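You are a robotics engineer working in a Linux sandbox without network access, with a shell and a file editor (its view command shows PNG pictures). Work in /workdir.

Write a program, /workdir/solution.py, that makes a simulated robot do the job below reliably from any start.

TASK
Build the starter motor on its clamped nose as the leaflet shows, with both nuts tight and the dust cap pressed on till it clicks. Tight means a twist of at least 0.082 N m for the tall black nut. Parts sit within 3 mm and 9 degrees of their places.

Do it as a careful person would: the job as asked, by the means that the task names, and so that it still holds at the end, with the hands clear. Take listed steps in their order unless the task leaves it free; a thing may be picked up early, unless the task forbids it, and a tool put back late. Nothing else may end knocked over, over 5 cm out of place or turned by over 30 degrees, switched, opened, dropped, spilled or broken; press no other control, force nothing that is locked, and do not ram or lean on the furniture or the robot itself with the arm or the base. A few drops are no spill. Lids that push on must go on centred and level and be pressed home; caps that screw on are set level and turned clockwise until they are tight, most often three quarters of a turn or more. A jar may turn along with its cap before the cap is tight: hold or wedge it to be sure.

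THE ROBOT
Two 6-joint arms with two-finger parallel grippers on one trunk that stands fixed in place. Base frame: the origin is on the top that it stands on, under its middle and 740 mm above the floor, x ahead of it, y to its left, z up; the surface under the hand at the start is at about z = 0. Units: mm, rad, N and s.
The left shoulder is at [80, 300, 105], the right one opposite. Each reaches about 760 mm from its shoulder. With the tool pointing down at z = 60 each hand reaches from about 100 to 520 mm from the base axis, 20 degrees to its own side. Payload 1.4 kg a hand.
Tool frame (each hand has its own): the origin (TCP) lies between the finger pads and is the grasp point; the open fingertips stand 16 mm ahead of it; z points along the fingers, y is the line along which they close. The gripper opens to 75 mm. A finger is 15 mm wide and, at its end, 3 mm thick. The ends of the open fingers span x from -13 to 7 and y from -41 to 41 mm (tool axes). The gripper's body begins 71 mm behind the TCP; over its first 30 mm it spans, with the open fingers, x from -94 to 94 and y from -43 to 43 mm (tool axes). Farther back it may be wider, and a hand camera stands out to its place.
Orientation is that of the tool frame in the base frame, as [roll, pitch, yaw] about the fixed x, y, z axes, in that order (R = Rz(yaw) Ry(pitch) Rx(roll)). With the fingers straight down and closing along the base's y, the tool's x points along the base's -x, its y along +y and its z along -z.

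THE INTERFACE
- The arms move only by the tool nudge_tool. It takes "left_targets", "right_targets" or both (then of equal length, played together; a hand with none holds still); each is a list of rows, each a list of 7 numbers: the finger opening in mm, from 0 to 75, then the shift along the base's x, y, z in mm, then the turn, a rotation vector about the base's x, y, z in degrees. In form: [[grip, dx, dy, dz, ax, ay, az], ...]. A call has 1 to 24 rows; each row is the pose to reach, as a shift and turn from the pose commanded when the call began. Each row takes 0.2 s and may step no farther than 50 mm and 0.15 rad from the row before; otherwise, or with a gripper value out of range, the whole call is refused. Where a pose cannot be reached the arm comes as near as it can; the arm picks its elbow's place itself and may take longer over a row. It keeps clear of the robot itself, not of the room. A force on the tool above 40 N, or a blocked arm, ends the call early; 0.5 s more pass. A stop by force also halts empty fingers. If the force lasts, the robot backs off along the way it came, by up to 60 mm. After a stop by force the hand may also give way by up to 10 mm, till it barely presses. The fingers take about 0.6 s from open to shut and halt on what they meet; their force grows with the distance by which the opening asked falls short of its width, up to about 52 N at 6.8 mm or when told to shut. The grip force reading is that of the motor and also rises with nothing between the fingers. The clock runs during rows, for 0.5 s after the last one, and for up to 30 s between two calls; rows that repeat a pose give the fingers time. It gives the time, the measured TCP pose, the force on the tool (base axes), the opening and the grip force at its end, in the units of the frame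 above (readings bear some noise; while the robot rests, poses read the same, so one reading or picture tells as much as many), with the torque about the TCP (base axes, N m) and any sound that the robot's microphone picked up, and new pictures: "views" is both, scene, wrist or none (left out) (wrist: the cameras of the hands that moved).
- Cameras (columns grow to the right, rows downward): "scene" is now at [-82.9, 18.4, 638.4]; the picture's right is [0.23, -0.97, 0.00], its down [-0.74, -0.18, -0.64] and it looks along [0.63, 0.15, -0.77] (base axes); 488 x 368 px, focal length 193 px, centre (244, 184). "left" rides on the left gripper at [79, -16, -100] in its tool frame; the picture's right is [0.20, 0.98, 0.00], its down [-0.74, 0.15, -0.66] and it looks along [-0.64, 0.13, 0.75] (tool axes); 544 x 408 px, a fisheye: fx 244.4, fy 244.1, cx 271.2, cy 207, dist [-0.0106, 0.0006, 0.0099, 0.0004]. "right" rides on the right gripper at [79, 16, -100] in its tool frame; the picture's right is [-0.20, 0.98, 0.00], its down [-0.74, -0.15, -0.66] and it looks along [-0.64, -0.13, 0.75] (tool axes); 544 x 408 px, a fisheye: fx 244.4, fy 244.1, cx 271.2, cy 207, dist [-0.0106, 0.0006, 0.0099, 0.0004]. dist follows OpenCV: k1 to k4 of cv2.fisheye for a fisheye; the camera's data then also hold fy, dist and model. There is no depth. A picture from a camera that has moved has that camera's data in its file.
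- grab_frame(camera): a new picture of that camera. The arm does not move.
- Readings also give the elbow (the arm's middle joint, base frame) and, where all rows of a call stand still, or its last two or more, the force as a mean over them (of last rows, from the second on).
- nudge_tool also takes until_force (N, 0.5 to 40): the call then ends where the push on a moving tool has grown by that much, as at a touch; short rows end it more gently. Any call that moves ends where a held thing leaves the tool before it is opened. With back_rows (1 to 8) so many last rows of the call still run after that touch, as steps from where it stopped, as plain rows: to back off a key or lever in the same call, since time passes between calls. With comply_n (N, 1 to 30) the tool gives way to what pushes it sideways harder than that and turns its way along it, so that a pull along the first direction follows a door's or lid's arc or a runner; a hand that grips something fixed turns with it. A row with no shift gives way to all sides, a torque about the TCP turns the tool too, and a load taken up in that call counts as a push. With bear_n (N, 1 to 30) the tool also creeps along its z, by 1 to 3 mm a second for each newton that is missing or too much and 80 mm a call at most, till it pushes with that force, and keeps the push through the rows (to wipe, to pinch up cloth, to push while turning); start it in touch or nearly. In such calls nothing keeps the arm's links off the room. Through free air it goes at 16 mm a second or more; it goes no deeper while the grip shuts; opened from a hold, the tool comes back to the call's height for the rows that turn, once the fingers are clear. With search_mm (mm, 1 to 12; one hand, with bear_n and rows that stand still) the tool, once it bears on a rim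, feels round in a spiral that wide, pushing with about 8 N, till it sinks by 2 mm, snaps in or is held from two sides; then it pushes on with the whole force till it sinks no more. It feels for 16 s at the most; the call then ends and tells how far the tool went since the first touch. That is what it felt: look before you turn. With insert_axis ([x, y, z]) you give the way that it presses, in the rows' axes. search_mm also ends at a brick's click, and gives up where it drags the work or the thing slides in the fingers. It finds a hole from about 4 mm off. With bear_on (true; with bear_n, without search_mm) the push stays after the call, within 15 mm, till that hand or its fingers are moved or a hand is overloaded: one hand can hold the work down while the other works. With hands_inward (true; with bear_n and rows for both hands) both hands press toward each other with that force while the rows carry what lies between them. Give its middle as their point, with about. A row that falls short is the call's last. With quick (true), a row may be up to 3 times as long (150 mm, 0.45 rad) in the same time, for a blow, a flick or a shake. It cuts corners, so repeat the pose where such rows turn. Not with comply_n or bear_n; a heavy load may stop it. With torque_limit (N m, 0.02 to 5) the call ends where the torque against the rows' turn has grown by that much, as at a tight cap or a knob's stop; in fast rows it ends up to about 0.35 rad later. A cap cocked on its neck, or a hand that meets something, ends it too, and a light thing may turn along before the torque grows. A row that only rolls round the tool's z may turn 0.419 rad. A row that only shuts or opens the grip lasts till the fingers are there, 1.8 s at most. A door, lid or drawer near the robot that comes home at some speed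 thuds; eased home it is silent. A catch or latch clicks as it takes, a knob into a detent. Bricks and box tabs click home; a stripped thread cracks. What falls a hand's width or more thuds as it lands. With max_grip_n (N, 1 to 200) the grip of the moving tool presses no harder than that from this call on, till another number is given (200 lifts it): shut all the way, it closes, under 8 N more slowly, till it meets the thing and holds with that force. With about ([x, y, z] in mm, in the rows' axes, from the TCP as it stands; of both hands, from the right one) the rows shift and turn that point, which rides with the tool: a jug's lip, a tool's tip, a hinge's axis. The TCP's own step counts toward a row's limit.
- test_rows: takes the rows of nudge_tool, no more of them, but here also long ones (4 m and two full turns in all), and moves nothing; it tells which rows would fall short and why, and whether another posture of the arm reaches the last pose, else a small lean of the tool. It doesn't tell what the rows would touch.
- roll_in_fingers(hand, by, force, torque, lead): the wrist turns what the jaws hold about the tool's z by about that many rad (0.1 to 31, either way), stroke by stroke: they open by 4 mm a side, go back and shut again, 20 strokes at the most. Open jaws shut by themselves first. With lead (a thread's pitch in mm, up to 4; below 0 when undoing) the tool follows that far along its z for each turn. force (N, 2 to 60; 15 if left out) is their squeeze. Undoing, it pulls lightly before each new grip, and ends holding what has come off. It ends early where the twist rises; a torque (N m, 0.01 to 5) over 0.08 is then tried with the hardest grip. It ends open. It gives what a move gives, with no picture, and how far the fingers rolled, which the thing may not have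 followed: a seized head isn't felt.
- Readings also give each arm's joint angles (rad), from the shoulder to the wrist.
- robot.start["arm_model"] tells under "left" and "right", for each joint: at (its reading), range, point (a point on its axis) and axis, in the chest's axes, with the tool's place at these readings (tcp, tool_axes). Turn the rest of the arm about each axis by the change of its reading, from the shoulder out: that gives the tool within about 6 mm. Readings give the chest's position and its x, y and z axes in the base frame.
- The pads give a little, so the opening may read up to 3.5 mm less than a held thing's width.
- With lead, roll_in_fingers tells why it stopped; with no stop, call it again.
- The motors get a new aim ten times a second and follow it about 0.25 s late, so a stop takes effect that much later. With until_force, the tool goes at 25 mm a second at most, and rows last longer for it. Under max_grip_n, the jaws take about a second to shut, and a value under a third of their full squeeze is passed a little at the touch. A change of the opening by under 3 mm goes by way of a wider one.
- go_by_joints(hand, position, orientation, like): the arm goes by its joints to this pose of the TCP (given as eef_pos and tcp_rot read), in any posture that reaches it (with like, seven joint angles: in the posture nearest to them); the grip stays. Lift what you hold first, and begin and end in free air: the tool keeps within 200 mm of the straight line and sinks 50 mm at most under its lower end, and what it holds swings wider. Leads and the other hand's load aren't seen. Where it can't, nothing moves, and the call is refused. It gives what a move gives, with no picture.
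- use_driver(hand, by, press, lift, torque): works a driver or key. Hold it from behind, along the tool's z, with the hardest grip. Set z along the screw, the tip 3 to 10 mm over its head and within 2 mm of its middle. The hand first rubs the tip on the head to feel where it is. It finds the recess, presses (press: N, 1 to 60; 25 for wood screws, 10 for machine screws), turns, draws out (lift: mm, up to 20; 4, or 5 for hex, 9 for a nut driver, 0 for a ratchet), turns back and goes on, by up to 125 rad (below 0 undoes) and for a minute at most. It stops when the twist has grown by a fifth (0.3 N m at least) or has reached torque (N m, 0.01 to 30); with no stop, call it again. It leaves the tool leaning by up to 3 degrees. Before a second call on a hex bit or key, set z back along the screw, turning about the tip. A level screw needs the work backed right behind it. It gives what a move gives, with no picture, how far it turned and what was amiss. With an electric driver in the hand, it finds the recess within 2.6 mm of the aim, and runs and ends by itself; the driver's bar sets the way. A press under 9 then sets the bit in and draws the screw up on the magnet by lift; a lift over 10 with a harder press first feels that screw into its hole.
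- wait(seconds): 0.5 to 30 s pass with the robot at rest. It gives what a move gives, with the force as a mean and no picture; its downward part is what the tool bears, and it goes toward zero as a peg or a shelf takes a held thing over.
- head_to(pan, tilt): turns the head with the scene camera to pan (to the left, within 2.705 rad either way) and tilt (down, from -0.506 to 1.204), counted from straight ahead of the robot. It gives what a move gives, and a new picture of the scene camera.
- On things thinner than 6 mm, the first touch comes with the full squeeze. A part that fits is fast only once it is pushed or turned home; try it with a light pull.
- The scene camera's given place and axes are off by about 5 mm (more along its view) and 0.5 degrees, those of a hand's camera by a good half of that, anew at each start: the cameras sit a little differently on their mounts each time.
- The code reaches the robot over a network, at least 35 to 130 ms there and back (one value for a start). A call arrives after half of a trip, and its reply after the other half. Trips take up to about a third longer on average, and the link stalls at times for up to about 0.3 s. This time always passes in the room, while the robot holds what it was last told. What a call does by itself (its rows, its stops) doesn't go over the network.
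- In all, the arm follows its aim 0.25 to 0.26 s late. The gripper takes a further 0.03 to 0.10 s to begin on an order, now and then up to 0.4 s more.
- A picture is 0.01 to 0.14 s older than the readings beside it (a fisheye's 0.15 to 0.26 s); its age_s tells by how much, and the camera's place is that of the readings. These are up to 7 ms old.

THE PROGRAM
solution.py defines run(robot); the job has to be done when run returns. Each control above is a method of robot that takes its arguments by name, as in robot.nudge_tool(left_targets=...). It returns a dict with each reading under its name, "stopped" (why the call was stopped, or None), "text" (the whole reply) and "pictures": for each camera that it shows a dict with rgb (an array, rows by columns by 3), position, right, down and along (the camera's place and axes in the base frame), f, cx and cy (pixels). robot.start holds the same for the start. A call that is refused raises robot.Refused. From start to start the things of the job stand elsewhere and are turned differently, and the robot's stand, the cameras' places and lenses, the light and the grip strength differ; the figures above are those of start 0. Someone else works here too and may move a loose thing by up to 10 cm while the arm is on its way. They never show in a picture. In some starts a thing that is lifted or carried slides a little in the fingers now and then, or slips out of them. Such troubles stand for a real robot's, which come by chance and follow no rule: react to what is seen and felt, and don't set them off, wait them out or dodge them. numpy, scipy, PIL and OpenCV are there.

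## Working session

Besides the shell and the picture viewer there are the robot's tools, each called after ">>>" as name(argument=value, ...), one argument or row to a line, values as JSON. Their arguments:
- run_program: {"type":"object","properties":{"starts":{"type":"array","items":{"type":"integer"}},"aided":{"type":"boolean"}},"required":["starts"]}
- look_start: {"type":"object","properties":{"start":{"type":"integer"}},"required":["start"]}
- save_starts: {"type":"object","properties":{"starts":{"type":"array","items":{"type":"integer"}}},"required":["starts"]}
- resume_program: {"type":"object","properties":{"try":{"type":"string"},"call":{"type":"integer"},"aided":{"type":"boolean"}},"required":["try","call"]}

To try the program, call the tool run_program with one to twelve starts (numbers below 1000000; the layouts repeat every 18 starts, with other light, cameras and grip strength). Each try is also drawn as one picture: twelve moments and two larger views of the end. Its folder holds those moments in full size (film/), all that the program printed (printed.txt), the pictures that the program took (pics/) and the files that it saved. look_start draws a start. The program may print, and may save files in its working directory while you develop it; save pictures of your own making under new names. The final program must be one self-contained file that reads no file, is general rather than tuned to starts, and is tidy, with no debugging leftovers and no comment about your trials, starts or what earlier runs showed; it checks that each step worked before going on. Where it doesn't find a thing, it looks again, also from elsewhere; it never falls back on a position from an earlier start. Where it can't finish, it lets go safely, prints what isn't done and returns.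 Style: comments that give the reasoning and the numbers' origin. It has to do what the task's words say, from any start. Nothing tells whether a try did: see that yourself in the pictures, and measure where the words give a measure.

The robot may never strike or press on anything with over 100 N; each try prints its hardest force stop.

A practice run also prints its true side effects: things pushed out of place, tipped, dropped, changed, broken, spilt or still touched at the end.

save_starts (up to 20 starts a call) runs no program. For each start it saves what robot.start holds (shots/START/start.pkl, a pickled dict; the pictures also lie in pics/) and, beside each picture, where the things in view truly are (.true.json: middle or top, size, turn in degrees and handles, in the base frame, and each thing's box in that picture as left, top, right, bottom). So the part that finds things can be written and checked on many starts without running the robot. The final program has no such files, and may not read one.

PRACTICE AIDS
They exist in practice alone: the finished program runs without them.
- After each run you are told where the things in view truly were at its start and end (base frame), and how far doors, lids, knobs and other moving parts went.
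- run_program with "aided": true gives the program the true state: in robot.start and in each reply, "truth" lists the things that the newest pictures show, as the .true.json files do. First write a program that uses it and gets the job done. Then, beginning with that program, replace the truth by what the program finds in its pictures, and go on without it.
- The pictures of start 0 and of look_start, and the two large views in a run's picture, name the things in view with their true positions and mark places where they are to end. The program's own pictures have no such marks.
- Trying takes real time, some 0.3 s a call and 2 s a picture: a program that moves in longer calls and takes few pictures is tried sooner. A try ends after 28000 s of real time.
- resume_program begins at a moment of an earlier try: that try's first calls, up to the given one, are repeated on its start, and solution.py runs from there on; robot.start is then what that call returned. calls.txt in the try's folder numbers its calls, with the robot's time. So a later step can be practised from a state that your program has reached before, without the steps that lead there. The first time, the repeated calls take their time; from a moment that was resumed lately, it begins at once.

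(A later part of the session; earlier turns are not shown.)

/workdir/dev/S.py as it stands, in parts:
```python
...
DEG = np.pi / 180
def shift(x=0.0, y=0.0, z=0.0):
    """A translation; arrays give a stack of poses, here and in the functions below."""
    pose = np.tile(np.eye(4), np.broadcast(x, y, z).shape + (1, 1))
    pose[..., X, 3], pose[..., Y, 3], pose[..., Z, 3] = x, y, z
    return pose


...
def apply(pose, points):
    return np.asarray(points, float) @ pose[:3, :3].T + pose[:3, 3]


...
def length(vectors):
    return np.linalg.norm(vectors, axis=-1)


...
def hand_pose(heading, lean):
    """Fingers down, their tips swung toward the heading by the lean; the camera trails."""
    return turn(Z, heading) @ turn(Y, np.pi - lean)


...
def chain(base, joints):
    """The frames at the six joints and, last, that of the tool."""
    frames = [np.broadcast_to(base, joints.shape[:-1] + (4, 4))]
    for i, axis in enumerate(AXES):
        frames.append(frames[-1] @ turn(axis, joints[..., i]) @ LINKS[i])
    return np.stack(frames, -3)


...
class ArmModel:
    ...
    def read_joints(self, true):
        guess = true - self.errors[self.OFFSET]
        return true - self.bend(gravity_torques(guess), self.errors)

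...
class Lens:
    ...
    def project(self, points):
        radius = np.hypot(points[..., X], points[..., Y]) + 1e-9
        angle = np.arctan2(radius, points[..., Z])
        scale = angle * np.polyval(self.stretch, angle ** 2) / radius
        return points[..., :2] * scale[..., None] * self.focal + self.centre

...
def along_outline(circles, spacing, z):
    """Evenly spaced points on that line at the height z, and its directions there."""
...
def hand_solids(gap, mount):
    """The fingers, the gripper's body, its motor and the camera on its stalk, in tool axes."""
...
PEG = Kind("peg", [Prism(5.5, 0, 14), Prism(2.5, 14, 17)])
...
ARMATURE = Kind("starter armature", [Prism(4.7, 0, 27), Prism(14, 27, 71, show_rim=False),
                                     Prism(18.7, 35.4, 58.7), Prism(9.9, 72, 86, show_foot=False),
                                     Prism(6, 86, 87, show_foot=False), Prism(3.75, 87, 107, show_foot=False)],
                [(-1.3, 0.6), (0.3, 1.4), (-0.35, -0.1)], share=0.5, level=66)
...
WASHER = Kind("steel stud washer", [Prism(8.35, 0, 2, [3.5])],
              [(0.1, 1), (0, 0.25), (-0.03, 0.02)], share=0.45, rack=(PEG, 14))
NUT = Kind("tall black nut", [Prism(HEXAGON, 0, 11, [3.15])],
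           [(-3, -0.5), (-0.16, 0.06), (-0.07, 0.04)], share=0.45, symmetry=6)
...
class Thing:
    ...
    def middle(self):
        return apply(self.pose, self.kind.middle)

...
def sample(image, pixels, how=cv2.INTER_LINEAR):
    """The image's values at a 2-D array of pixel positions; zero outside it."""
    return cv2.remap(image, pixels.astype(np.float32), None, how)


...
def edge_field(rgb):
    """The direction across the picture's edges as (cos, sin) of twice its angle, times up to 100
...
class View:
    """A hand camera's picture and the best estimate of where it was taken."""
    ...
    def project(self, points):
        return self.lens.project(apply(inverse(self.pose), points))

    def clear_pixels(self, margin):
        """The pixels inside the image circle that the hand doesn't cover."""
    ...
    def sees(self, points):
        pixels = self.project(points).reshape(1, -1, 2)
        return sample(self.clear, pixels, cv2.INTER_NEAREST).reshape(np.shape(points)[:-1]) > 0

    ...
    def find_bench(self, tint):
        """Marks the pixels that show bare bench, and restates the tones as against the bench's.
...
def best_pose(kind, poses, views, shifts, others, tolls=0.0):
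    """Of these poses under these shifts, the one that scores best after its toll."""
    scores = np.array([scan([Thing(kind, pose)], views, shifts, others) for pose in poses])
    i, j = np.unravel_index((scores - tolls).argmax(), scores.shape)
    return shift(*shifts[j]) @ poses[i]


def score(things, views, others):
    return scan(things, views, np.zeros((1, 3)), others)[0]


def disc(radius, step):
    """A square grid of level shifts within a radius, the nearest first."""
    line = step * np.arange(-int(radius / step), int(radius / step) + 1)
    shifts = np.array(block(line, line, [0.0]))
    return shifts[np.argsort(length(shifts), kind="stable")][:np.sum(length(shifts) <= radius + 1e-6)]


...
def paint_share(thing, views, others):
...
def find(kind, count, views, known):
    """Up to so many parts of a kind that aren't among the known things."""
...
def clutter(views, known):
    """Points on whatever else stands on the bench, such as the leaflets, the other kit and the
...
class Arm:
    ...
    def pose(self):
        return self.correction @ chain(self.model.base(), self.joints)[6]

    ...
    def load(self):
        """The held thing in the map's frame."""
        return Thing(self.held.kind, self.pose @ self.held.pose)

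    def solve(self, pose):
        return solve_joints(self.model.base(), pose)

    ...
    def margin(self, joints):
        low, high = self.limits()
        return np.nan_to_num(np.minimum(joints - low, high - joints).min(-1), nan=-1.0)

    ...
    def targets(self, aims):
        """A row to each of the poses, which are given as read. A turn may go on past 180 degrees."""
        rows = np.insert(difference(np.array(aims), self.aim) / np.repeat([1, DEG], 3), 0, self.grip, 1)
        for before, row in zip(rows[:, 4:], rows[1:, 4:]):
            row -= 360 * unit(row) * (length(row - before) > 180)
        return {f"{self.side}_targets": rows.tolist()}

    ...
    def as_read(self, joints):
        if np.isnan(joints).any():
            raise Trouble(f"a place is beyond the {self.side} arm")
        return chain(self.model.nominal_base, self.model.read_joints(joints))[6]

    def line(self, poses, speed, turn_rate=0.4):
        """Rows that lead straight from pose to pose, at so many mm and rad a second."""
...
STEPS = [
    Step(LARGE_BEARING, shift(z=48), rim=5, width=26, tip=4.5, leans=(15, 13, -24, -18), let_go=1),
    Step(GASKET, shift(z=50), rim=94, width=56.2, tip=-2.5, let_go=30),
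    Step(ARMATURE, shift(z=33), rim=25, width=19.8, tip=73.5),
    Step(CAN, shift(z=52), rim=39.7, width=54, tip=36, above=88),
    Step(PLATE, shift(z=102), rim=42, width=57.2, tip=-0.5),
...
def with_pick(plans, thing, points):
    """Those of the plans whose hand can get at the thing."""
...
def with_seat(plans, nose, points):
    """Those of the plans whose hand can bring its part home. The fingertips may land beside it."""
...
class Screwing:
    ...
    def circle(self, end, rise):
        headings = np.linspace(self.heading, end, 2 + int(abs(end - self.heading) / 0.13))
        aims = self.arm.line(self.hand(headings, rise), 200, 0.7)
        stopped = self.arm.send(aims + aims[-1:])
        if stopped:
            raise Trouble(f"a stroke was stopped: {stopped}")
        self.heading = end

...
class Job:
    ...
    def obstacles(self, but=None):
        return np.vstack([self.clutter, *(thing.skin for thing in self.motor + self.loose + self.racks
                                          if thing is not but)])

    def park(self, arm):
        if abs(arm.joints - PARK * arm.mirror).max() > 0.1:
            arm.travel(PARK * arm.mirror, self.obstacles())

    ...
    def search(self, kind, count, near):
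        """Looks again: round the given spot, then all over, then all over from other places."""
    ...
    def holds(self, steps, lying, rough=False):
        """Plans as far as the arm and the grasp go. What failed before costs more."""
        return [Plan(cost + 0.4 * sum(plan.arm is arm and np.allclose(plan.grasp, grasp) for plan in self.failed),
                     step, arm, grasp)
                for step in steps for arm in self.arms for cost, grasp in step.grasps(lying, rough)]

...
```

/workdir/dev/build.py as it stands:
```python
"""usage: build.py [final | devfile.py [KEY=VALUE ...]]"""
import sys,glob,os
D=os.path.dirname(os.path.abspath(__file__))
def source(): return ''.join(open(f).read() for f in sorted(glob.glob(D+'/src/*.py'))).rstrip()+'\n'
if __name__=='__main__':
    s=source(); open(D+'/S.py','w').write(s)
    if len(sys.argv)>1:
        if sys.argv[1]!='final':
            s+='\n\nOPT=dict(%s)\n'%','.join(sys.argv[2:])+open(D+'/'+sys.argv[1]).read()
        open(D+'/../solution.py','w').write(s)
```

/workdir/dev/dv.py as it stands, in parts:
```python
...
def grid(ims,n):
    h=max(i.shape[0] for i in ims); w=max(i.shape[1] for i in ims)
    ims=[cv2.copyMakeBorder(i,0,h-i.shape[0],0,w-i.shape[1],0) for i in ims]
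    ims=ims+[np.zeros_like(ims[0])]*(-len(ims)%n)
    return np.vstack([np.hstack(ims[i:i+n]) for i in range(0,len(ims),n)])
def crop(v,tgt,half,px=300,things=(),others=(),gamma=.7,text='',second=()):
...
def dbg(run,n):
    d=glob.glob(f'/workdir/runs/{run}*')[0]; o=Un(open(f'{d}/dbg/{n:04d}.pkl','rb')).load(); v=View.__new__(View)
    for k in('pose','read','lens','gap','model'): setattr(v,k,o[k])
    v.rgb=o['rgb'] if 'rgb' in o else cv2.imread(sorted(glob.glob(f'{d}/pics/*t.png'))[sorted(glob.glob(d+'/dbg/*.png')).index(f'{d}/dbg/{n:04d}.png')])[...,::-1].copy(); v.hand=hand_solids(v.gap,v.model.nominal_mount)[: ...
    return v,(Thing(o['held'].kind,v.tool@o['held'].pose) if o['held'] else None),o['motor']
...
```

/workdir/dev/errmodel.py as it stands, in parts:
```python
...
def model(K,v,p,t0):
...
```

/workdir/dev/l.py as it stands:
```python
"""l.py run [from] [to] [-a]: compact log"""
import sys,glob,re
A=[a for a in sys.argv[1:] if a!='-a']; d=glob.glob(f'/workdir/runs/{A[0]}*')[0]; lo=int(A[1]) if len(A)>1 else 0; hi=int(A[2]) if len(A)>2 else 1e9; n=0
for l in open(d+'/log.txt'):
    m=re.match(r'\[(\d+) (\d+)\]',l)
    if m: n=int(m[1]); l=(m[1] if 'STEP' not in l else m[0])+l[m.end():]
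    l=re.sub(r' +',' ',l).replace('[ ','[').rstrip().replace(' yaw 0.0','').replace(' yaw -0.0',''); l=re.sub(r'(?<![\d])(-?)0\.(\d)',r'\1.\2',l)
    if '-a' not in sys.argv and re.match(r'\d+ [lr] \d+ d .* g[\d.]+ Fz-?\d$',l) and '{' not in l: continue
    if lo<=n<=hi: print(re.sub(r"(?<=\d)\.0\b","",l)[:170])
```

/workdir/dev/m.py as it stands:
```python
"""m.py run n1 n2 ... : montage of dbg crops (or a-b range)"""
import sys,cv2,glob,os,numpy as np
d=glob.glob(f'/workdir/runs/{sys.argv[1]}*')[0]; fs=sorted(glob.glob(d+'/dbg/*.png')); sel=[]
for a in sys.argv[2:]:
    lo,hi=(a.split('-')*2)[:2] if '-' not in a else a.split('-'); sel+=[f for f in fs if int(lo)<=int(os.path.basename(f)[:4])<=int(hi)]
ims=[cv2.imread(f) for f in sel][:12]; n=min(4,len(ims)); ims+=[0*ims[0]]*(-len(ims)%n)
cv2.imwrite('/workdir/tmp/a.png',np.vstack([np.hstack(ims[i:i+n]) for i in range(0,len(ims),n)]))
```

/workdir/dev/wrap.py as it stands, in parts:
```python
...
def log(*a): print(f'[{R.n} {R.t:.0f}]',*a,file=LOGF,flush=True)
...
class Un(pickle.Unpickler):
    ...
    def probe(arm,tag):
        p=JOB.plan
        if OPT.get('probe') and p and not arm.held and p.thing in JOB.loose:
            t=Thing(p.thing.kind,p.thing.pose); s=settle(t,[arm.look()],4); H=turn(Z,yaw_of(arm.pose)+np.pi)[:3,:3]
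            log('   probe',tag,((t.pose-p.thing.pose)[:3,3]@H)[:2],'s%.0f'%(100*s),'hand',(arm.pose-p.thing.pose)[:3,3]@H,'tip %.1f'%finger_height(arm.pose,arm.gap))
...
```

View /workdir/tmp/a.png

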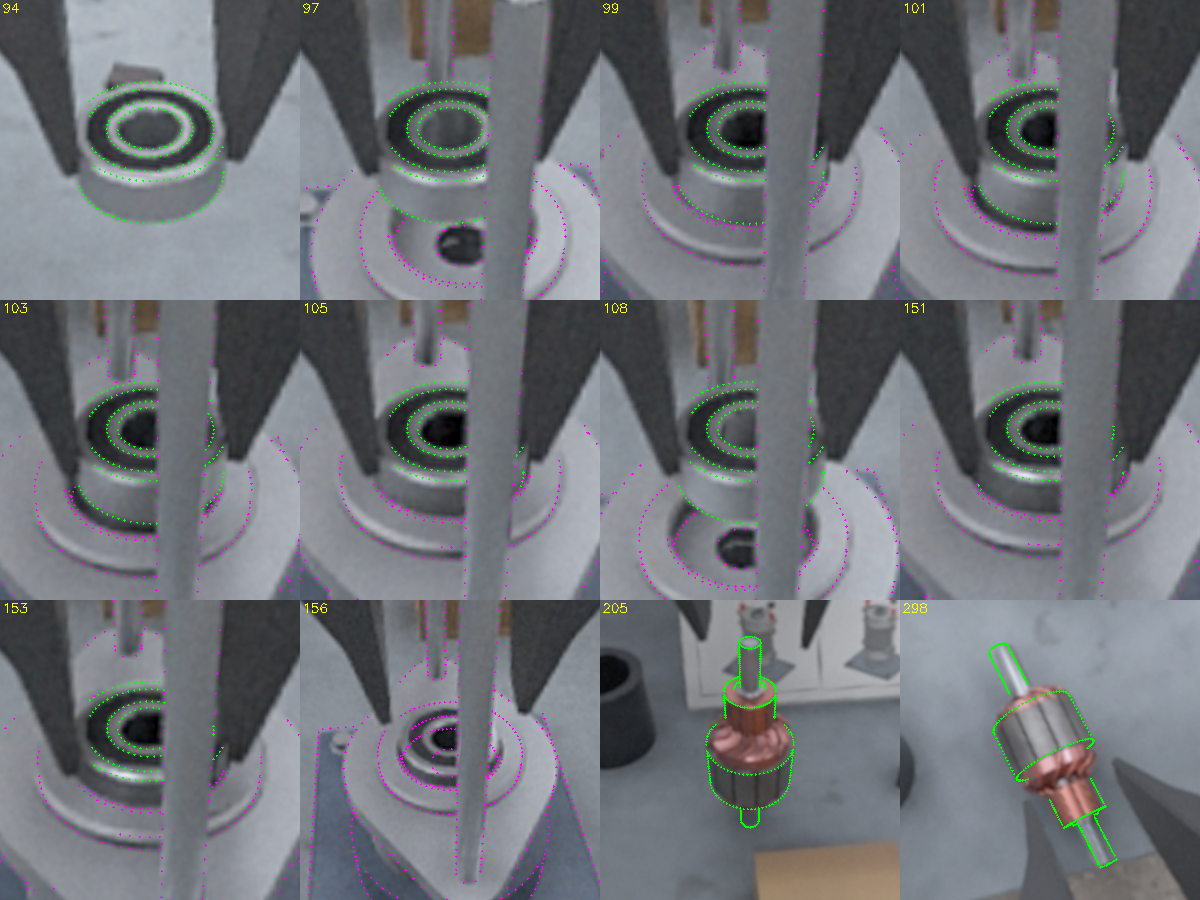

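```bash
cd /workdir/dev && export OMP_NUM_THREADS=1 && python l.py 033_start26 168 200 | grep -E "like|find|PRINT" | cut -c1-100;  python l.py 033_start26 325 420 -a | grep -vE "STEP|SHORT" | grep -E "like|plan|PRINT|load|find|d \[.0 .0 .0" | cut -c1-100 ; python l.py 033_start26 548 590 | grep -E "like|find|plan" | cut -c1-140; echo;  python l.py 033_start24 505 660 -a | grep -E "like|plan|PRINT|load|find" | cut -c1-100; rm -f ../tmp/a.png; python m.py 033_start26 173 325-415 553 558
```

```text
173 like [115.7 526.8 25] [-1.9 -6.6 .0] 0 L1 s2 p0
173 PRINT Trying again: the black magnet can isn't where it was
195 find black magnet can 7 [(array([55, 509.9, 25]), False)]
334 l 2 d [.0 .0 .0] 0 g11.8 Fz-1
338 plan 5 left cost 3.1 lean 25 RELAY [267 225 7.4]
344 like [468.2 300.5 7.4] [.7 -.5 .0] 2 L56 s56 p96
348 l 2 d [.0 .0 .0] 0 g10.9 Fz2
349 l 2 d [.0 .0 .0] 0 g23.8 Fz1
350 PRINT Trying again: the fingers missed the carbon brush
354 plan 5 left cost 3.6 lean 32 RELAY [267 225 7.4]
359 like [468.9 301.8 7.4] [.8 1.3 .0] 1 L57 s57 p92
363 l 2 d [.0 .0 .0] 0 g10.9 Fz1
364 l 2 d [.0 .0 .0] 0 g23.8 Fz0
365 PRINT Trying again: the fingers missed the carbon brush
367 plan 5 left cost 3.7 lean 40 RELAY [267 225 7.4]
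372 like [468.5 301.9 7.4] [-.5 .1 .0] -6 L48 s48 p92
376 l 2 d [.0 .0 .0] 0 g12.6 Fz-1
377 l 2 d [.0 .0 .0] 0 g23.5 Fz-1
378 PRINT Trying again: the fingers missed the carbon brush
380 plan 5 left cost 3.3 lean 18 RELAY [267 225 7.4]
386 like [469.3 299.9 7.4] [.9 -2 .0] 6 L57 s57 p92
390 l 2 d [.0 .0 .0] 0 g10.9 Fz3
391 l 2 d [.0 .0 .0] 0 g23.8 Fz-1
392 PRINT Trying again: the fingers missed the carbon brush
394 plan 5 left cost 3.7 lean 40 RELAY [267 225 7.4]
397 like [469 299.7 7.4] [-.3 -.1 .0] 4 L50 s50 p84
401 l 2 d [.0 .0 .0] 0 g6.7 Fz0
403 load [3.5 -1.1 .9] [.0 -.1 .7] s19
409 l 2 d [.0 .0 .0] 0 g23.8 Fz-0
412 plan 5 left cost 1.8 lean 25
415 like [269.3 229.2 7.4] [2.3 4.2 .0] 30 L49 s49 p88
415 PRINT Trying again: the carbon brush has turned
417 plan 5 left cost 2 lean 32
420 like [268.8 228 7.4] [-.5 -1.2 .0] 1 L56 s56 p80
550 plan 13 left cost .3 lean 25
553 like [345.2 32.2 15] [.1 -2.3 .0] 0 L19 s31 p0
555 plan 13 left cost .5 lean 32
558 like [349.3 76.6 15] [.4 -1.4 .0] 0 L19 s31 p0
584 find steel stud washer 7 [(array([348.5, 78, 15]), False), (array([344.8, 34.4, 15]), False)]
588 plan 13 left cost .5 lean 18

509 load [.0 .1 -.0] [.0 -.0 -.0] s13 [-1 -.3 9.4]
522 plan 5 left cost 2.2 lean 40 RELAY [213 27 7.4]
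525 like [356.1 104.6 7.4] [-1.1 -1.1 .0] 3 L42 s42 p56
531 PRINT Trying again: the fingers missed the carbon brush
533 plan 5 left cost 2.4 lean 25 RELAY [213 27 7.4]
538 like [487.1 64 7.4] [-.9 -2.4 .0] 6 L50 s50 p92
543 load [-2 -1.5 -.4] [.0 .1 .3] s15
552 plan 7 left cost .9 lean 18
555 like [212.9 31.8 7.4] [-.1 4.8 .0] 27 L51 s51 p84
555 PRINT Trying again: the carbon brush has turned
557 plan 7 left cost 1.2 lean 25
560 like [214.2 33 7.4] [1.4 1.2 .0] 4 L55 s55 p92
565 load [.4 .0 .0] [.0 -.1 1.1] s47
570 load [.0 -.0 -.0] [-.0 -.0 .0] s10 [-.3 -.6 9.2]
579 plan 5 left cost 3.3 lean 40 RELAY [255 -3 7.4]
584 like [354.4 104.8 7.4] [-1.7 .2 .0] 4 L48 s48 p96
593 PRINT Trying again: the fingers missed the carbon brush
595 plan 5 left cost 3.4 lean 40 RELAY [213 27 7.4]
600 like [353.7 107.9 7.4] [-.8 3.1 .0] 17 L38 s38 p87
600 PRINT Trying again: the carbon brush has turned
602 plan 5 left cost 3.4 lean 40 RELAY [255 -3 7.4]
607 like [354.1 107.4 7.4] [.4 -.5 .0] 1 L36 s36 p87
612 load [2.6 .1 .7] [-.0 -.1 .3] s17
622 plan 5 left cost 1.6 lean 25
627 like [260.5 -6.8 7.4] [5.5 -3.8 .0] 28 L49 s49 p84
627 PRINT Trying again: the carbon brush has turned
629 plan 5 left cost 1.7 lean 32
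634 like [259.3 -7.6 7.4] [-1.3 -.7 .0] 3 L57 s57 p84
640 load [-.6 -.2 -.2] [.0 -.1 1] s25
645 load [.0 -.0 .0] [-.0 -.0 .0] s20 [-1.4 -1.2 11.1]
```

View /workdir/tmp/a.png

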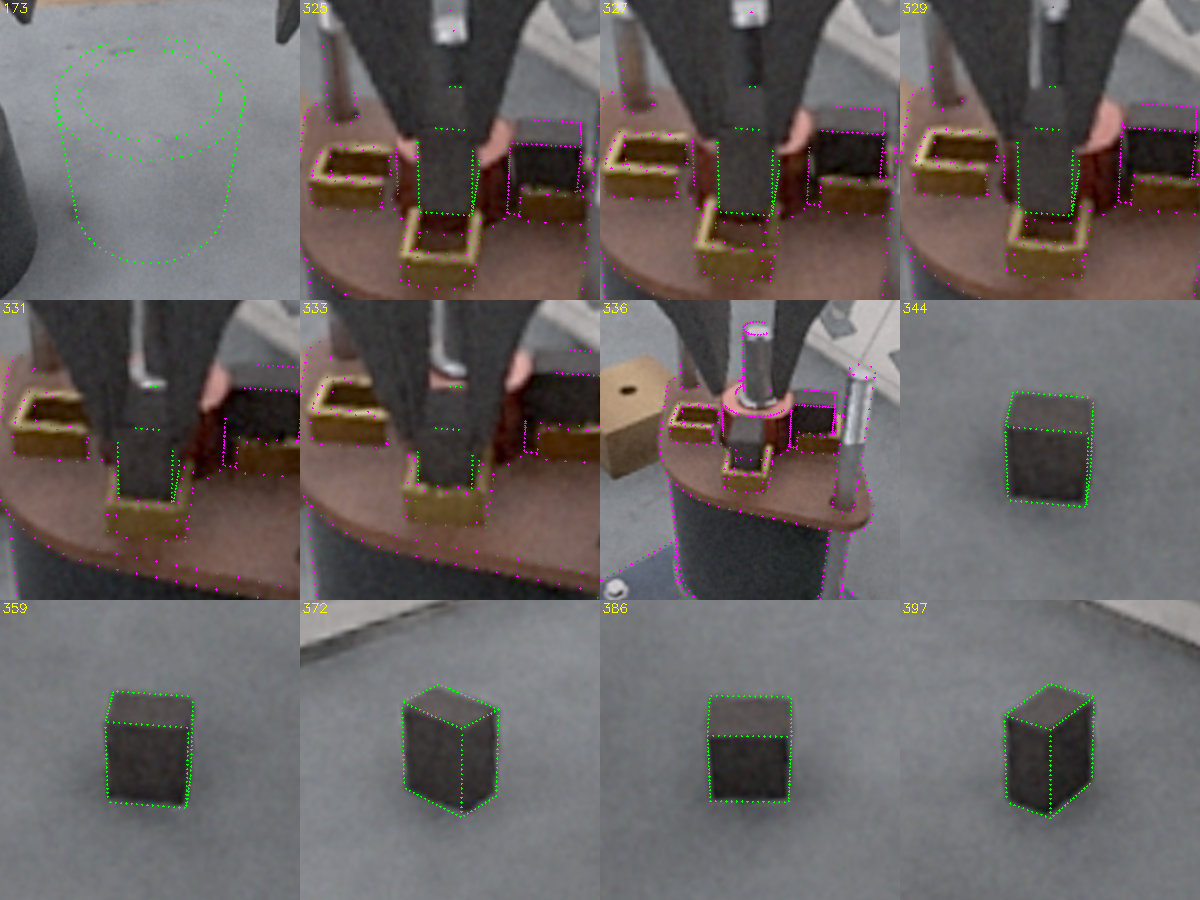

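```bash
cd /workdir/dev && export OMP_NUM_THREADS=1 && cat > lk.py <<'E'
import sys,glob,re,collections
rows=collections.defaultdict(list)
for a in sys.argv[1:]:
  for d in sorted(glob.glob(f'/workdir/runs/{a}*')):
    for l in open(d+'/log.txt'):
        if 'STEP' in l: name=' '.join(l.split('cpu')[0].split()[4:]); name=name[:3]+name.split()[-1][:4]
        m=re.search(r'like .* L(\S+) s(\S+) p(\S+)',l)
        if m: rows[name].append((int(m[1]),m[2]+'/'+m[3]))
for k,v in rows.items(): print(k,len(v),*[x[1] for x in sorted(v)[:6]])
E
python lk.py 031 033; python l.py 033_start24 192 204 -a | cut -c1-100;  python l.py 033_start24 260 271 -a | cut -c1-100; python l.py 033_start19 170 175 -a | cut -c1-100; cat > x2.py <<'E'
from t import *
n,J=Un(open('/workdir/runs/033_start24/state766.pkl','rb')).load()
st=J.to_do[0]; th=[t for t in J.loose if t.kind is WASHER]; print([t.middle for t in th],[(t.kind.name,t.middle) for t in J.racks])
print(len(with_seat(J.holds([st],False),J.motor[0],J.obstacles(th[0]))),len(with_pick(J.holds([st],False),th[0],J.obstacles(th[0]))))
c=J.clutter[length(J.clutter[:,:2]-th[0].middle[:2])<25]; print((c-[*th[0].middle[:2],0])[c[:,2]>8].round())
E
python x2.py
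```

```text
larbear 48 1/0 21/0 4/0 4/3 5/0 5/6
gregask 9 45/95 48/98 49/91 49/98 51/98 51/98
staarma 13 24/38 22/42 22/44 23/43 23/43 24/42
blacan 5 2/0 48/91 59/77 59/95 60/87
broplat 6 45/48 48/48 46/82 47/61 49/56 49/58
carbrus 21 36/87 38/87 42/56 48/92 48/96 49/84
redwash 2 33/92 38/92
allcove 2 43/44 47/64
smabear 2 46/62 59/59
stewash 5 31/0 31/0 42/91 49/91 49/91
talnut 2 59/80 60/96
oracap 1 61/98
192 l 2 d [.0 .0 .0] 0 g58 Fz-0
193 l 4 d [2.4 -1 17.3] 0 g58 Fz-2
194 g m1/44
194 SEAT ok s39
[194 245] STEP 4 brown brush plate cpu 44
196 l 19 d [-131.4 311.4 167.5] 82 g58 Fz3
198 plan 4 right cost .4 lean 25
201 PRINT Trying again: the right arm fell short
[201 258] STEP 4 brown brush plate cpu 45
202 SHORT right hand would fall short: row 1, 2, 3, 4, 5, 6, 7, 8, 9, 10, 11, 12, 13, 14, 15, 16 (ro
202 BARRED right [101.9 149.2 17]
204 SHORT right hand would fall short: row 1, 2, 3, 4, 5, 6, 7, 8, 9, 10, 11, 12, 13, 14, 15, 16 (ro
204 BARRED right [101.6 147.9 16.7]
262 plan 4 left cost 1.3 lean 32
265 l 28 d [-110.5 -192.3 -238.4] 177 g69 Fz1
266 like [104.6 151.3 4.5] [-.7 1 .0] -0 L49 s49 p56
267 l 4 d [.2 -.3 -20] 0 g69 Fz1
268 PRINT Trying again: the left arm fell short
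[268 298] STEP 4 brown brush plate cpu 63
269 SHORT left hand would fall short: row 1, 2, 3, 4, 5, 6, 7, 8, 9, 10, 11, 12, 13, 14, 15, 16 (row
269 BARRED left [101.7 149.5 17.1]
271 SHORT left hand would fall short: row 2, 3, 4, 5, 6, 7, 8, 9, 10, 11, 12, 13, 14, 15, 16 (row 2:
271 BARRED left [106.3 154.4 17]
170 plan 1 right cost 1.4 lean 40
173 r 34 d [-65.4 606 -230.2] 123 g68.2 Fz-1
174 like [173.5 250 12] [1.1 2.4 .0] 1 L51 s51 p98
175 PRINT Trying again: the right arm fell short
[175 187] STEP 1 green starter gasket cpu 42Traceback (most recent call last):
  File "/workdir/dev/x2.py", line 2, in <module>
    n,J=Un(open('/workdir/runs/033_start24/state766.pkl','rb')).load()
           ~~~~^^^^^^^^^^^^^^^^^^^^^^^^^^^^^^^^^^^^^^^^^^^^^^^
FileNotFoundError: [Errno 2] No such file or directory: '/workdir/runs/033_start24/state766.pkl'
```

```bash
cd /workdir/dev && export OMP_NUM_THREADS=1 && cat >> dv.py <<'E'
def state(run,upto=1e9):
    fs=glob.glob(glob.glob(f'/workdir/runs/{run}*')[0]+'/state*.pkl'); k=lambda f:int(f.split('state')[1][:-4])
    return Un(open(max((f for f in fs if k(f)<=upto),key=k),'rb')).load()[1]
E
sed -i "s|^n,J=.*|J=state('033_start24')|" x2.py; python x2.py | tr '\n' ' ' | sed 's/\.0//g; s/  */ /g' | cut -c1-1200; echo; grep -h SHORT ../runs/033_*/log.txt | sed 's/.*fall short: row [0-9, ]*(row [0-9]*: //' | sed 's/[0-9.-]\+/N/g' | cut -c1-200 | sort | uniq -c | sort -rn | head -5; grep -c BARRED ../runs/033_*/log.txt;  python l.py 033_start24 268 400 | grep -vE "SHORT|BARRED|line_up" | head -12 | cut -c1-100
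```

```text
[array([108.1, 357.4, 1])] [('armature holder', array([377, 180.1, 16])), ('gasket rest', array([312.4, 296, 5.5])), ('peg', array([ 271.6, -103.3, 8.5])), ('peg', array([ 229, -180.4, 8.5]))] 9 0 [] 

     45 the arm would meet the robot's body; short by N mm and N rad; no clear posture reaches the last pose from here; it does with the tool turned by [N, N, N] rad about the base axes)
     34 the arm would meet the robot's body; short by N mm and N rad; no clear posture reaches the last pose from here)
      9 the arm would meet the robot's body; short by N mm and N rad; another posture of the arm reaches the last pose)
../runs/033_start19/log.txt:5
../runs/033_start24/log.txt:81
../runs/033_start26/log.txt:2
../runs/033_start27/log.txt:0
268 PRINT Trying again: the left arm fell short
[268 298] STEP 4 brown brush plate cpu 63
371 plan 4 left cost 2.4 lean 12 RELAY [237 9 4.5]
374 like [103.9 150.7 4.5] [-.6 -.6 .0] 0 L46 s46 p82
381 l 3 d [-.2 .7 -2.9] 0 g68.8 Fz15
384 load [-3.9 .2 -1.2] [.1 .7 -.3] s47
[391 523] STEP 4 brown brush plate cpu 244
393 plan 4 left cost .2 lean 25
398 like [238.3 9.4 4.5] [1.3 .4 .0] 0 L49 s49 p58
```

```bash
cd /workdir/dev && export OMP_NUM_THREADS=1 && cat > x1.py <<'E'
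import re
[JOB.park(a) for a in JOB.arms]; rng=np.random.default_rng(1); out=[]
while len(out)<400:
    a=JOB.arms[rng.integers(2)]; sg=1 if a.side=='left' else -1
    p=np.array([rng.uniform(30,120),sg*rng.uniform(-300,550),rng.uniform(15,60)]); d=rng.uniform(-1.3,1.3); h=rng.uniform(-np.pi,np.pi); lean=rng.uniform(5,48)*DEG
    T=shift(*(p+np.outer(np.arange(19)[::-1]*8,[np.cos(d),np.sin(d),0])).T)@hand_pose(h,lean); q=a.solve(T); ok=a.margin(q)>0
    n=ok.argmin() if not ok.all() else 19
    if n<12: continue
    Q=[*np.linspace(a.joints,q[0],7)[1:-1],*q[:n]]; txt=R.test_rows(**a.targets([a.as_read(j) for j in Q]))['text']
    out.append((a.side,np.array([a.model.read_joints(j) for j in Q]),txt))
pickle.dump(out,open('probe.pkl','wb'))
E
python build.py wrap.py "resume=('033_start24',84)" "exp='x1.py'"; ls ../runs/033_start24/state*.pkl | head -3
```

```text
../runs/033_start24/state111.pkl
../runs/033_start24/state138.pkl
../runs/033_start24/state168.pkl
```

>>> resume_program(
  try="033_start24",
  call=84,
)

```text
start 24: the program ran to its end; ended at 142 s after 402 calls; force stops 0; side effects: none; picture: runs/034_start24/film.png
truly, at the start (base frame, mm): large black bearing middle [433.0, -30.0, 5.0], turned 128.0 degrees; green starter gasket middle [310.0, 299.0, 12.0], turned -89.0 degrees; starter armature middle [265.0, 22.0, 54.0], turned 137.0 degrees; black magnet can middle [508.0, 319.0, 25.0], turned -65.0 degrees; brown brush plate middle [107.0, 148.0, 5.0], turned 35.0 degrees; carbon brush middle [415.0, -239.0, 8.0], turned 141.0 degrees; carbon brush middle [492.0, 74.0, 8.0], turned 64.0 degrees; carbon brush middle [360.0, 110.0, 8.0], turned 8.0 degrees; carbon brush middle [319.0, -270.0, 8.0], turned 104.0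 degrees; red thrust washer middle [281.0, -102.0, 15.0], turned -117.0 degrees; alloy end cover middle [433.0, -144.0, 14.0], turned -150.0 degrees; small blue bearing middle [498.0, -315.0, 5.0], turned -30.0 degrees; steel stud washer middle [260.0, -141.0, 15.0], turned -117.0 degrees; steel stud washer middle [240.0, -180.0, 15.0], turned -117.0 degrees; tall black nut middle [431.0, 97.0, 6.0], turned 149.0 degrees; tall black nut middle [326.0, 120.0, 6.0], turned 128.0 degrees
truly, at the end (base frame, mm): large black bearing middle [433.0, -30.0, 5.0], turned 128.0 degrees; green starter gasket middle [310.0, 299.0, 12.0], turned -89.0 degrees; starter armature middle [265.0, 22.0, 54.0], turned 137.0 degrees; black magnet can middle [508.0, 319.0, 25.0], turned -65.0 degrees; brown brush plate middle [107.0, 148.0, 5.0], turned 35.0 degrees; carbon brush middle [415.0, -239.0, 8.0], turned 141.0 degrees; carbon brush middle [492.0, 74.0, 8.0], turned 64.0 degrees; carbon brush middle [360.0, 110.0, 8.0], turned 8.0 degrees; carbon brush middle [319.0, -270.0, 8.0], turned 104.0 degrees; alloy end cover middle [433.0, -144.0, 14.0], turned -150.0 degrees; small blue bearing middle [498.0, -315.0, 5.0], turned -30.0 degrees; tall black nut middle [431.0, 97.0, 6.0], turned 149.0 degrees; tall black nut middle [326.0, 120.0, 6.0], turned 128.0 degrees; orange dust cap middle [346.0, -230.0, 7.0], turned 89.0 degrees; copper lighting coil middle [263.0, -360.0, 15.0], turned 174.0 degrees; green charging coil middle [263.0, -430.0, 15.0], turned -177.0 degrees
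```

```bash
cd /workdir/dev && export OMP_NUM_THREADS=1 && rm -f ../tmp/a.png && cat > x2.py <<'E'
from t import *
import re,collections
J=state('033_start24',84); out=pickle.load(open('../runs/034_start24/probe.pkl','rb')); A={a.side:a for a in J.arms}; c=collections.Counter(); D=[]
for side,Q,txt in out:
    m=re.search(r'\(row (\d+): ([^;]*)',txt); k=int(m[1])-1 if m else None; c[(m and m[2][:40], k is not None and k>5)]+=1
    if m and ('body' not in m[2] or k<5): continue
    F=chain(A[side].model.nominal_base,Q)
    for i in range(5,len(Q) if k is None else k+1): D.append((side,F[i],i==k,k is not None and k>5 and i>=k-1))
print(c); pickle.dump(D,open('../tmp/body.pkl','wb'))
im=np.full((500,1400,3),255,np.uint8)
def px(p,sg): return int(700-1.1*p[1]*sg),int(400-1.1*p[0])
for side,F,bad,edge in D:
    sg=1 if side=='left' else -1
    if bad and edge:
        cam=(F[6]@A[side].model.nominal_mount)[:3,3]; cv2.line(im,px(F[6,:3,3],sg),px(cam,sg),(0,0,255),1); cv2.circle(im,px(cam,sg),2,(0,0,255),-1); cv2.line(im,px(F[6,:3,3],sg),px(F[5,:3,3],sg),(255,0,0),1)
for y in (300,-300,0): cv2.circle(im,px((60*(y!=0),y),1),44 if y else 4,(0,0,0),1)
cv2.imwrite('../tmp/a.png',im)
E
python x2.py
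```

```text
Counter({("the arm would meet the robot's body", True): 209, (None, False): 129, ("the arm would meet the robot's body", False): 45, ('the arm would meet the other arm', True): 11, ('the arm would meet the other arm', False): 6})
```

View /workdir/tmp/a.png

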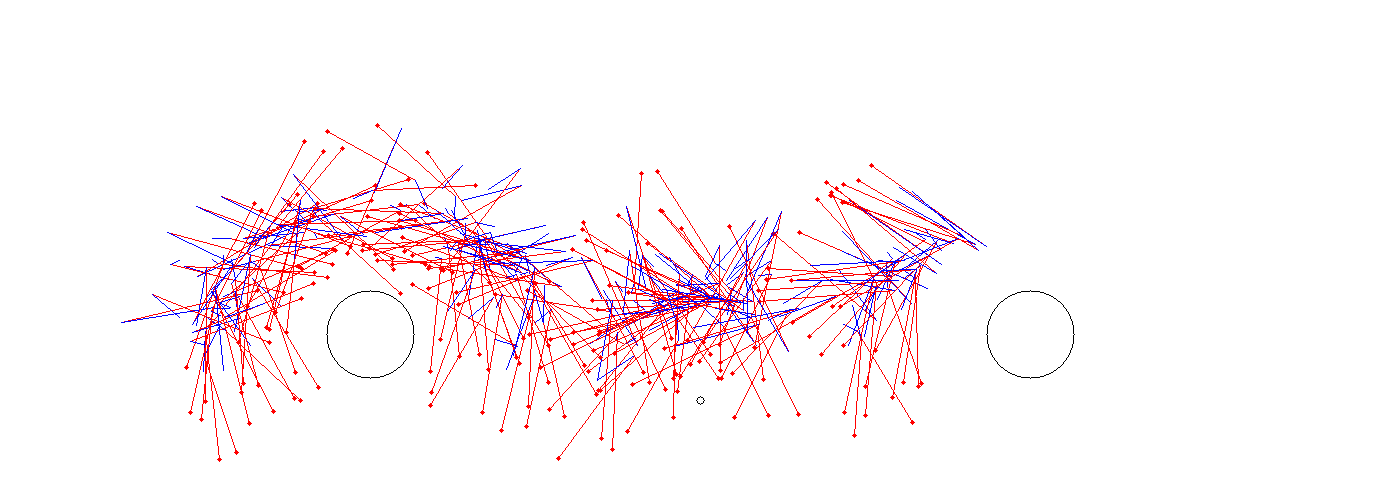

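```bash
cd /workdir/dev && export OMP_NUM_THREADS=1 && cat t_find.py | head -30; ls ../runs/033_start{24,19}/views*.pkl | tr '\n' ' '
```

```text
from dv import *
ORDER=[(HOLDER,1),(CAN,1),(ARMATURE,1),(GASKET,1),(PLATE,1),(COVER,1),(CAP,1),(RED_WASHER,1),(SMALL_BEARING,1),(BRUSH,4),(NUT,2),(LARGE_BEARING,1),(WASHER,2)]
ORDER=ORDER[:1]+sorted(ORDER[1:],key=lambda o:-o[0].size)
LK=S.likeness; rec=[]
def lk(t,*a,**k):
    s=LK(t,*a,**k); rec.append((s,t)); return s
S.likeness=lk
for s in map(int,sys.argv[1:]):
    M,V,tr=pickle.load(open(f'../tmp/S{s}.pkl','rb')); A,T=pickle.load(open(f'../tmp/G{s}.pkl','rb')); t0=time.time(); rec.clear()
    known=find(NOSE,1,V,[])
    for k,n in ORDER: known+=find(k,n,V,known)
    T=[(t['name'],apply(A,t['centre'])) for t in tr]+[('nose',T[-1][1][:3,3])]
    true=lambda t:any(n==t.kind.name and length((c-t.middle)[:2])<4 for n,c in T)
    t1=time.time(); P=[]
    print(s,len(known),round(t1-t0),*[k.name.split()[0][:3]+'%d/%d'%(100*min([c for c,t in rec if t.kind is k and t in known],default=0),100*max([c for c,t in rec if t.kind is k and not true(t)],default=0)) for k in [NOSE]+[k for k,_ in ORDER]],[(t.kind.name,t.middle.round(),tilt_of(t.pose).round(1)) for t in known if not true(t) or tilt_of(t.pose)>.1])
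../runs/033_start19/views231.pkl ../runs/033_start19/views320.pkl ../runs/033_start19/views348.pkl ../runs/033_start19/views376.pkl ../runs/033_start19/views404.pkl ../runs/033_start19/views432.pkl ../runs/033_start19/views460.pkl ../runs/033_start19/views547.pkl ../runs/033_start19/views575.pkl ../runs/033_start19/views84.pkl ../runs/033_start24/views84.pkl 
```

```bash
cd /workdir/dev && export OMP_NUM_THREADS=1 && cat >> dv.py <<'E'
def views(run,n):
    d=glob.glob(f'/workdir/runs/{run}*')[0]; V=[]; J=state(run)
    for o in Un(open(f'{d}/views{n}.pkl','rb')).load():
        v=View.__new__(View); v.__dict__.update(o); v.hand=hand_solids(v.gap,v.model.nominal_mount)[:4]; v.clear=v.clear_pixels(6).astype(np.uint8); v.edges=edge_field(v.rgb)
        v.find_bench(J.arms[int(v.model.nominal_base[1,3]<0)].tint); V.append(v)
    return V
def tfind(kind,count,V,known,least=.06):
    LK=S.likeness
    def lk(t,vs,r,o,*a,**k):
        s=LK(t,vs,r,o,*a,**k); sc=score([t],vs,o)
        if sc>least: print('  ',t.middle.round().astype(int),'L%.0f s%.0f p%.0f n%d'%(100*s,100*sc,100*paint_share(t,vs,o),len(vs)))
        return s
    S.likeness=lk; r=find(kind,count,V,known); S.likeness=LK; return r
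E
rm -f ../tmp/a.png; cat > x2.py <<'E'
from dv import *
J=state('033_start24',84); V=views('033_start24',84); K=[t for t in J.motor+J.racks+J.loose if t.kind is not WASHER and (t.kind is not PEG or t.middle[1]>-110)]
tfind(WASHER,2,V,K); p=np.array([250,-142,15]); ims=[crop(v,p,40,200) for v in sorted(V,key=lambda v:length(v.eye-p)) if v.sees(p)][:6]
J=state('033_start19',209); V=views('033_start19',231); K=[t for t in J.motor+J.racks+J.loose]
tfind(ARMATURE,1,V,K,0); p=np.array([328,301,19]); ims+=[crop(v,p,80,200) for v in sorted(V,key=lambda v:length(v.eye-p)) if v.sees(p)][:6]
cv2.imwrite('../tmp/a.png',grid(ims,6))
E
python x2.py
```

```text
   [ 516 -455   15] L8 s8 p73 n4
   [ 229 -180   15] L65 s65 p68 n4
   [ 513 -480   15] L15 s15 p68 n4
   [527 -62  15] L11 s11 p93 n4
   [522  35  15] L7 s7 p54 n4
   [535 187  15] L14 s14 p92 n4
   [ 527 -457    1] L11 s11 p85 n4
   [545 219   1] L11 s11 p90 n4
   [108 357   1] L18 s20 p42 n4
   [544 183   1] L10 s10 p98 n4
   [535  25   1] L6 s6 p59 n4
   [ 535 -179    1] L8 s8 p83 n4
   [ 520 -480    1] L8 s8 p46 n4
   [313 322  54] L1 s3 p33 n4
   [443  27  54] L2 s10 p22 n4
   [482 -10  54] L0 s6 p8 n4
   [482 -10  54] L0 s6 p8 n4
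   [482 -10  54] L0 s6 p8 n4
   [328 301  19] L15 s23 p40 n4
   [330 289  19] L4 s11 p29 n4
   [466  -5  19] L1 s8 p15 n4
   [ 271 -105   19] L1 s13 p12 n2
   [626 -88  19] L0 s10 p11 n3
   [ 456 -171   19] L1 s23 p9 n3
```

View /workdir/tmp/a.png

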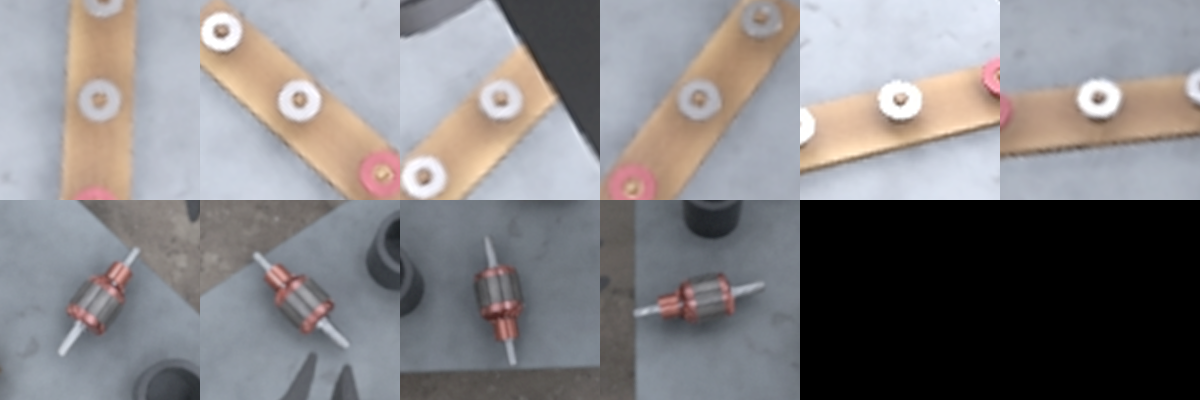

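```bash
cd /workdir/dev && export OMP_NUM_THREADS=1 && rm -f ../tmp/a.png; cat > x2.py <<'E'
from dv import *
np.set_printoptions(precision=2)
ring=along_outline([(0,0,5.8)],2,2)[0]
for run,n in (('033_start24',84),('033_start26',84),('033_start19',84),('033_start27',84)):
    J=state(run,n); V=views(run,n); W=[t.pose for t in J.loose if t.kind is WASHER and t.pose[2,3]>5]+[shift(250.3,-141.8,14)]*(run[-2:]=='24')
    T=np.array([np.median(sample(np.float32(v.tones),v.project(apply(w,ring))[None])[0],0) for w in W for v in V if v.sees(w[:3,3]) and length(v.eye-w[:3,3])<400])
    print(run,len(T),*np.percentile(T,[5,25,50,75,95],0).T)
J=state('033_start19',320); V=views('033_start19',320); t=find(ARMATURE,1,V,J.motor+J.racks+J.loose)[0]; V=sorted([v for v in V if v.sees(t.middle)],key=lambda v:length(v.eye-t.middle))[:3]
cv2.imwrite('../tmp/a.png',grid([crop(v,t.middle,55,460,[t]) for v in V],3))
E
python x2.py
```

```text
033_start24 21 [0.03 0.07 0.20 0.31 0.60] [0.09 0.11 0.12 0.13 0.14] [-0.01 -0.01 -0.01  0.00  0.02]
033_start26 15 [-0.03  0.14  0.19  0.50  0.62] [0.07 0.09 0.10 0.12 0.14] [-0.02 -0.01 -0.01 -0.01 -0.00]
033_start19 19 [0.03 0.22 0.34 0.48 0.57] [0.07 0.09 0.11 0.12 0.14] [-0.02 -0.01 -0.01 -0.01  0.00]
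033_start27 17 [0.29 0.39 0.46 0.52 0.64] [0.06 0.07 0.08 0.12 0.16] [-0.02 -0.02 -0.01 -0.00  0.00]
```

View /workdir/tmp/a.png

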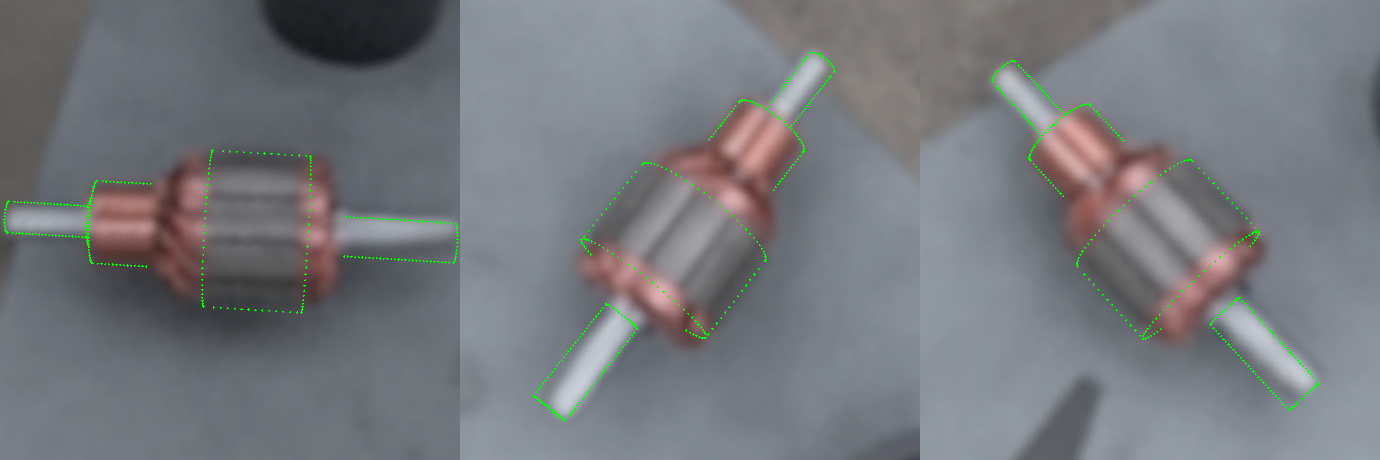

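```bash
cd /workdir/dev && export OMP_NUM_THREADS=1 && cat > t_seat.py <<'E'
from dv import *
import collections
P=collections.defaultdict(list); N=collections.defaultdict(list)
def ev(v,part,motor,st):
    sh=np.vstack([np.outer(np.arange(-1,max(2.9,st.let_go),0.5),(0,0,1)),disc(1,.5)])
    t=Thing(part.kind,best_pose(part.kind,[part.pose],[v],sh,motor,0.08*(length(sh)>2.5))); return round(100*score([t],[v],motor)),round(100*paint_share(t,[v],motor))
for a in sys.argv[1:]:
  for d in sorted(glob.glob(f'/workdir/runs/{a}*')):
    for l in open(d+'/log.txt'):
        if 'SEAT ok' in l:
            v,_,motor=dbg(d.split('/')[-1],int(l[1:].split()[0])); o=Un(open(f'{d}/dbg/{int(l[1:].split()[0]):04d}.pkl','rb')).load(); st=o['step']
            part=Thing(st.kind,motor[0].pose@st.seat)
            if st.kind is not NUT: P[st.kind.name].append(ev(v,part,motor,st))
            motor=motor+[part]; rest=[s for s in STEPS if not any(t.kind is s.kind and length((t.pose-motor[0].pose@s.seat)[:2,3])<1 for t in motor)]
            for s in rest:
                if s.kind is rest[0].kind: N[s.kind.name].append(ev(v,Thing(s.kind,motor[0].pose@s.seat),motor,s))
f=lambda L:' '.join('%d/%d'%x for x in L)
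for k in dict.fromkeys(s.kind for s in STEPS): print(k.name[-14:],k.share,'in:',f(sorted(P[k.name])[:7]),' out:',f(sorted(N[k.name])[-5:]))
E
python t_seat.py 031 032 033
```

```text
 black bearing 0.45 in: 42/39 42/65 43/32 44/35 47/0 48/12 48/64  out: 
starter gasket 0.65 in: 40/98 42/95 42/97 44/95 46/87 47/89 48/94  out: 48/0 49/0 52/0 55/0 58/0
arter armature 0.5 in: 29/66 36/69 36/69 37/67 38/68  out: -1/0 0/1 3/0 6/0 11/0
ack magnet can 0.65 in: 47/79 51/81 51/93 52/89  out: 0/5 5/6 5/11 8/14 9/2
wn brush plate 0.5 in: 37/25 40/24 41/35 42/19  out: 0/0 0/2 3/0 4/2
carbon brush 0.45 in: 25/50 26/50 28/40 29/40 31/55 35/64 36/55  out: 13/0 14/0 14/0 16/0 17/0
 thrust washer 0.65 in: 33/90 37/89  out: 10/10 14/0
lloy end cover 0.65 in: 44/4 44/69  out: 4/20 13/2
l blue bearing 0.4 in: 48/58 57/59  out: 0/0 4/0
el stud washer 0.45 in: 29/90 31/0 33/89  out: 10/90 11/89 12/60 13/67 29/56
tall black nut 0.45 in:   out: -1/0 1/0 3/0
range dust cap 0.65 in: 59/97  out: 13/0
```

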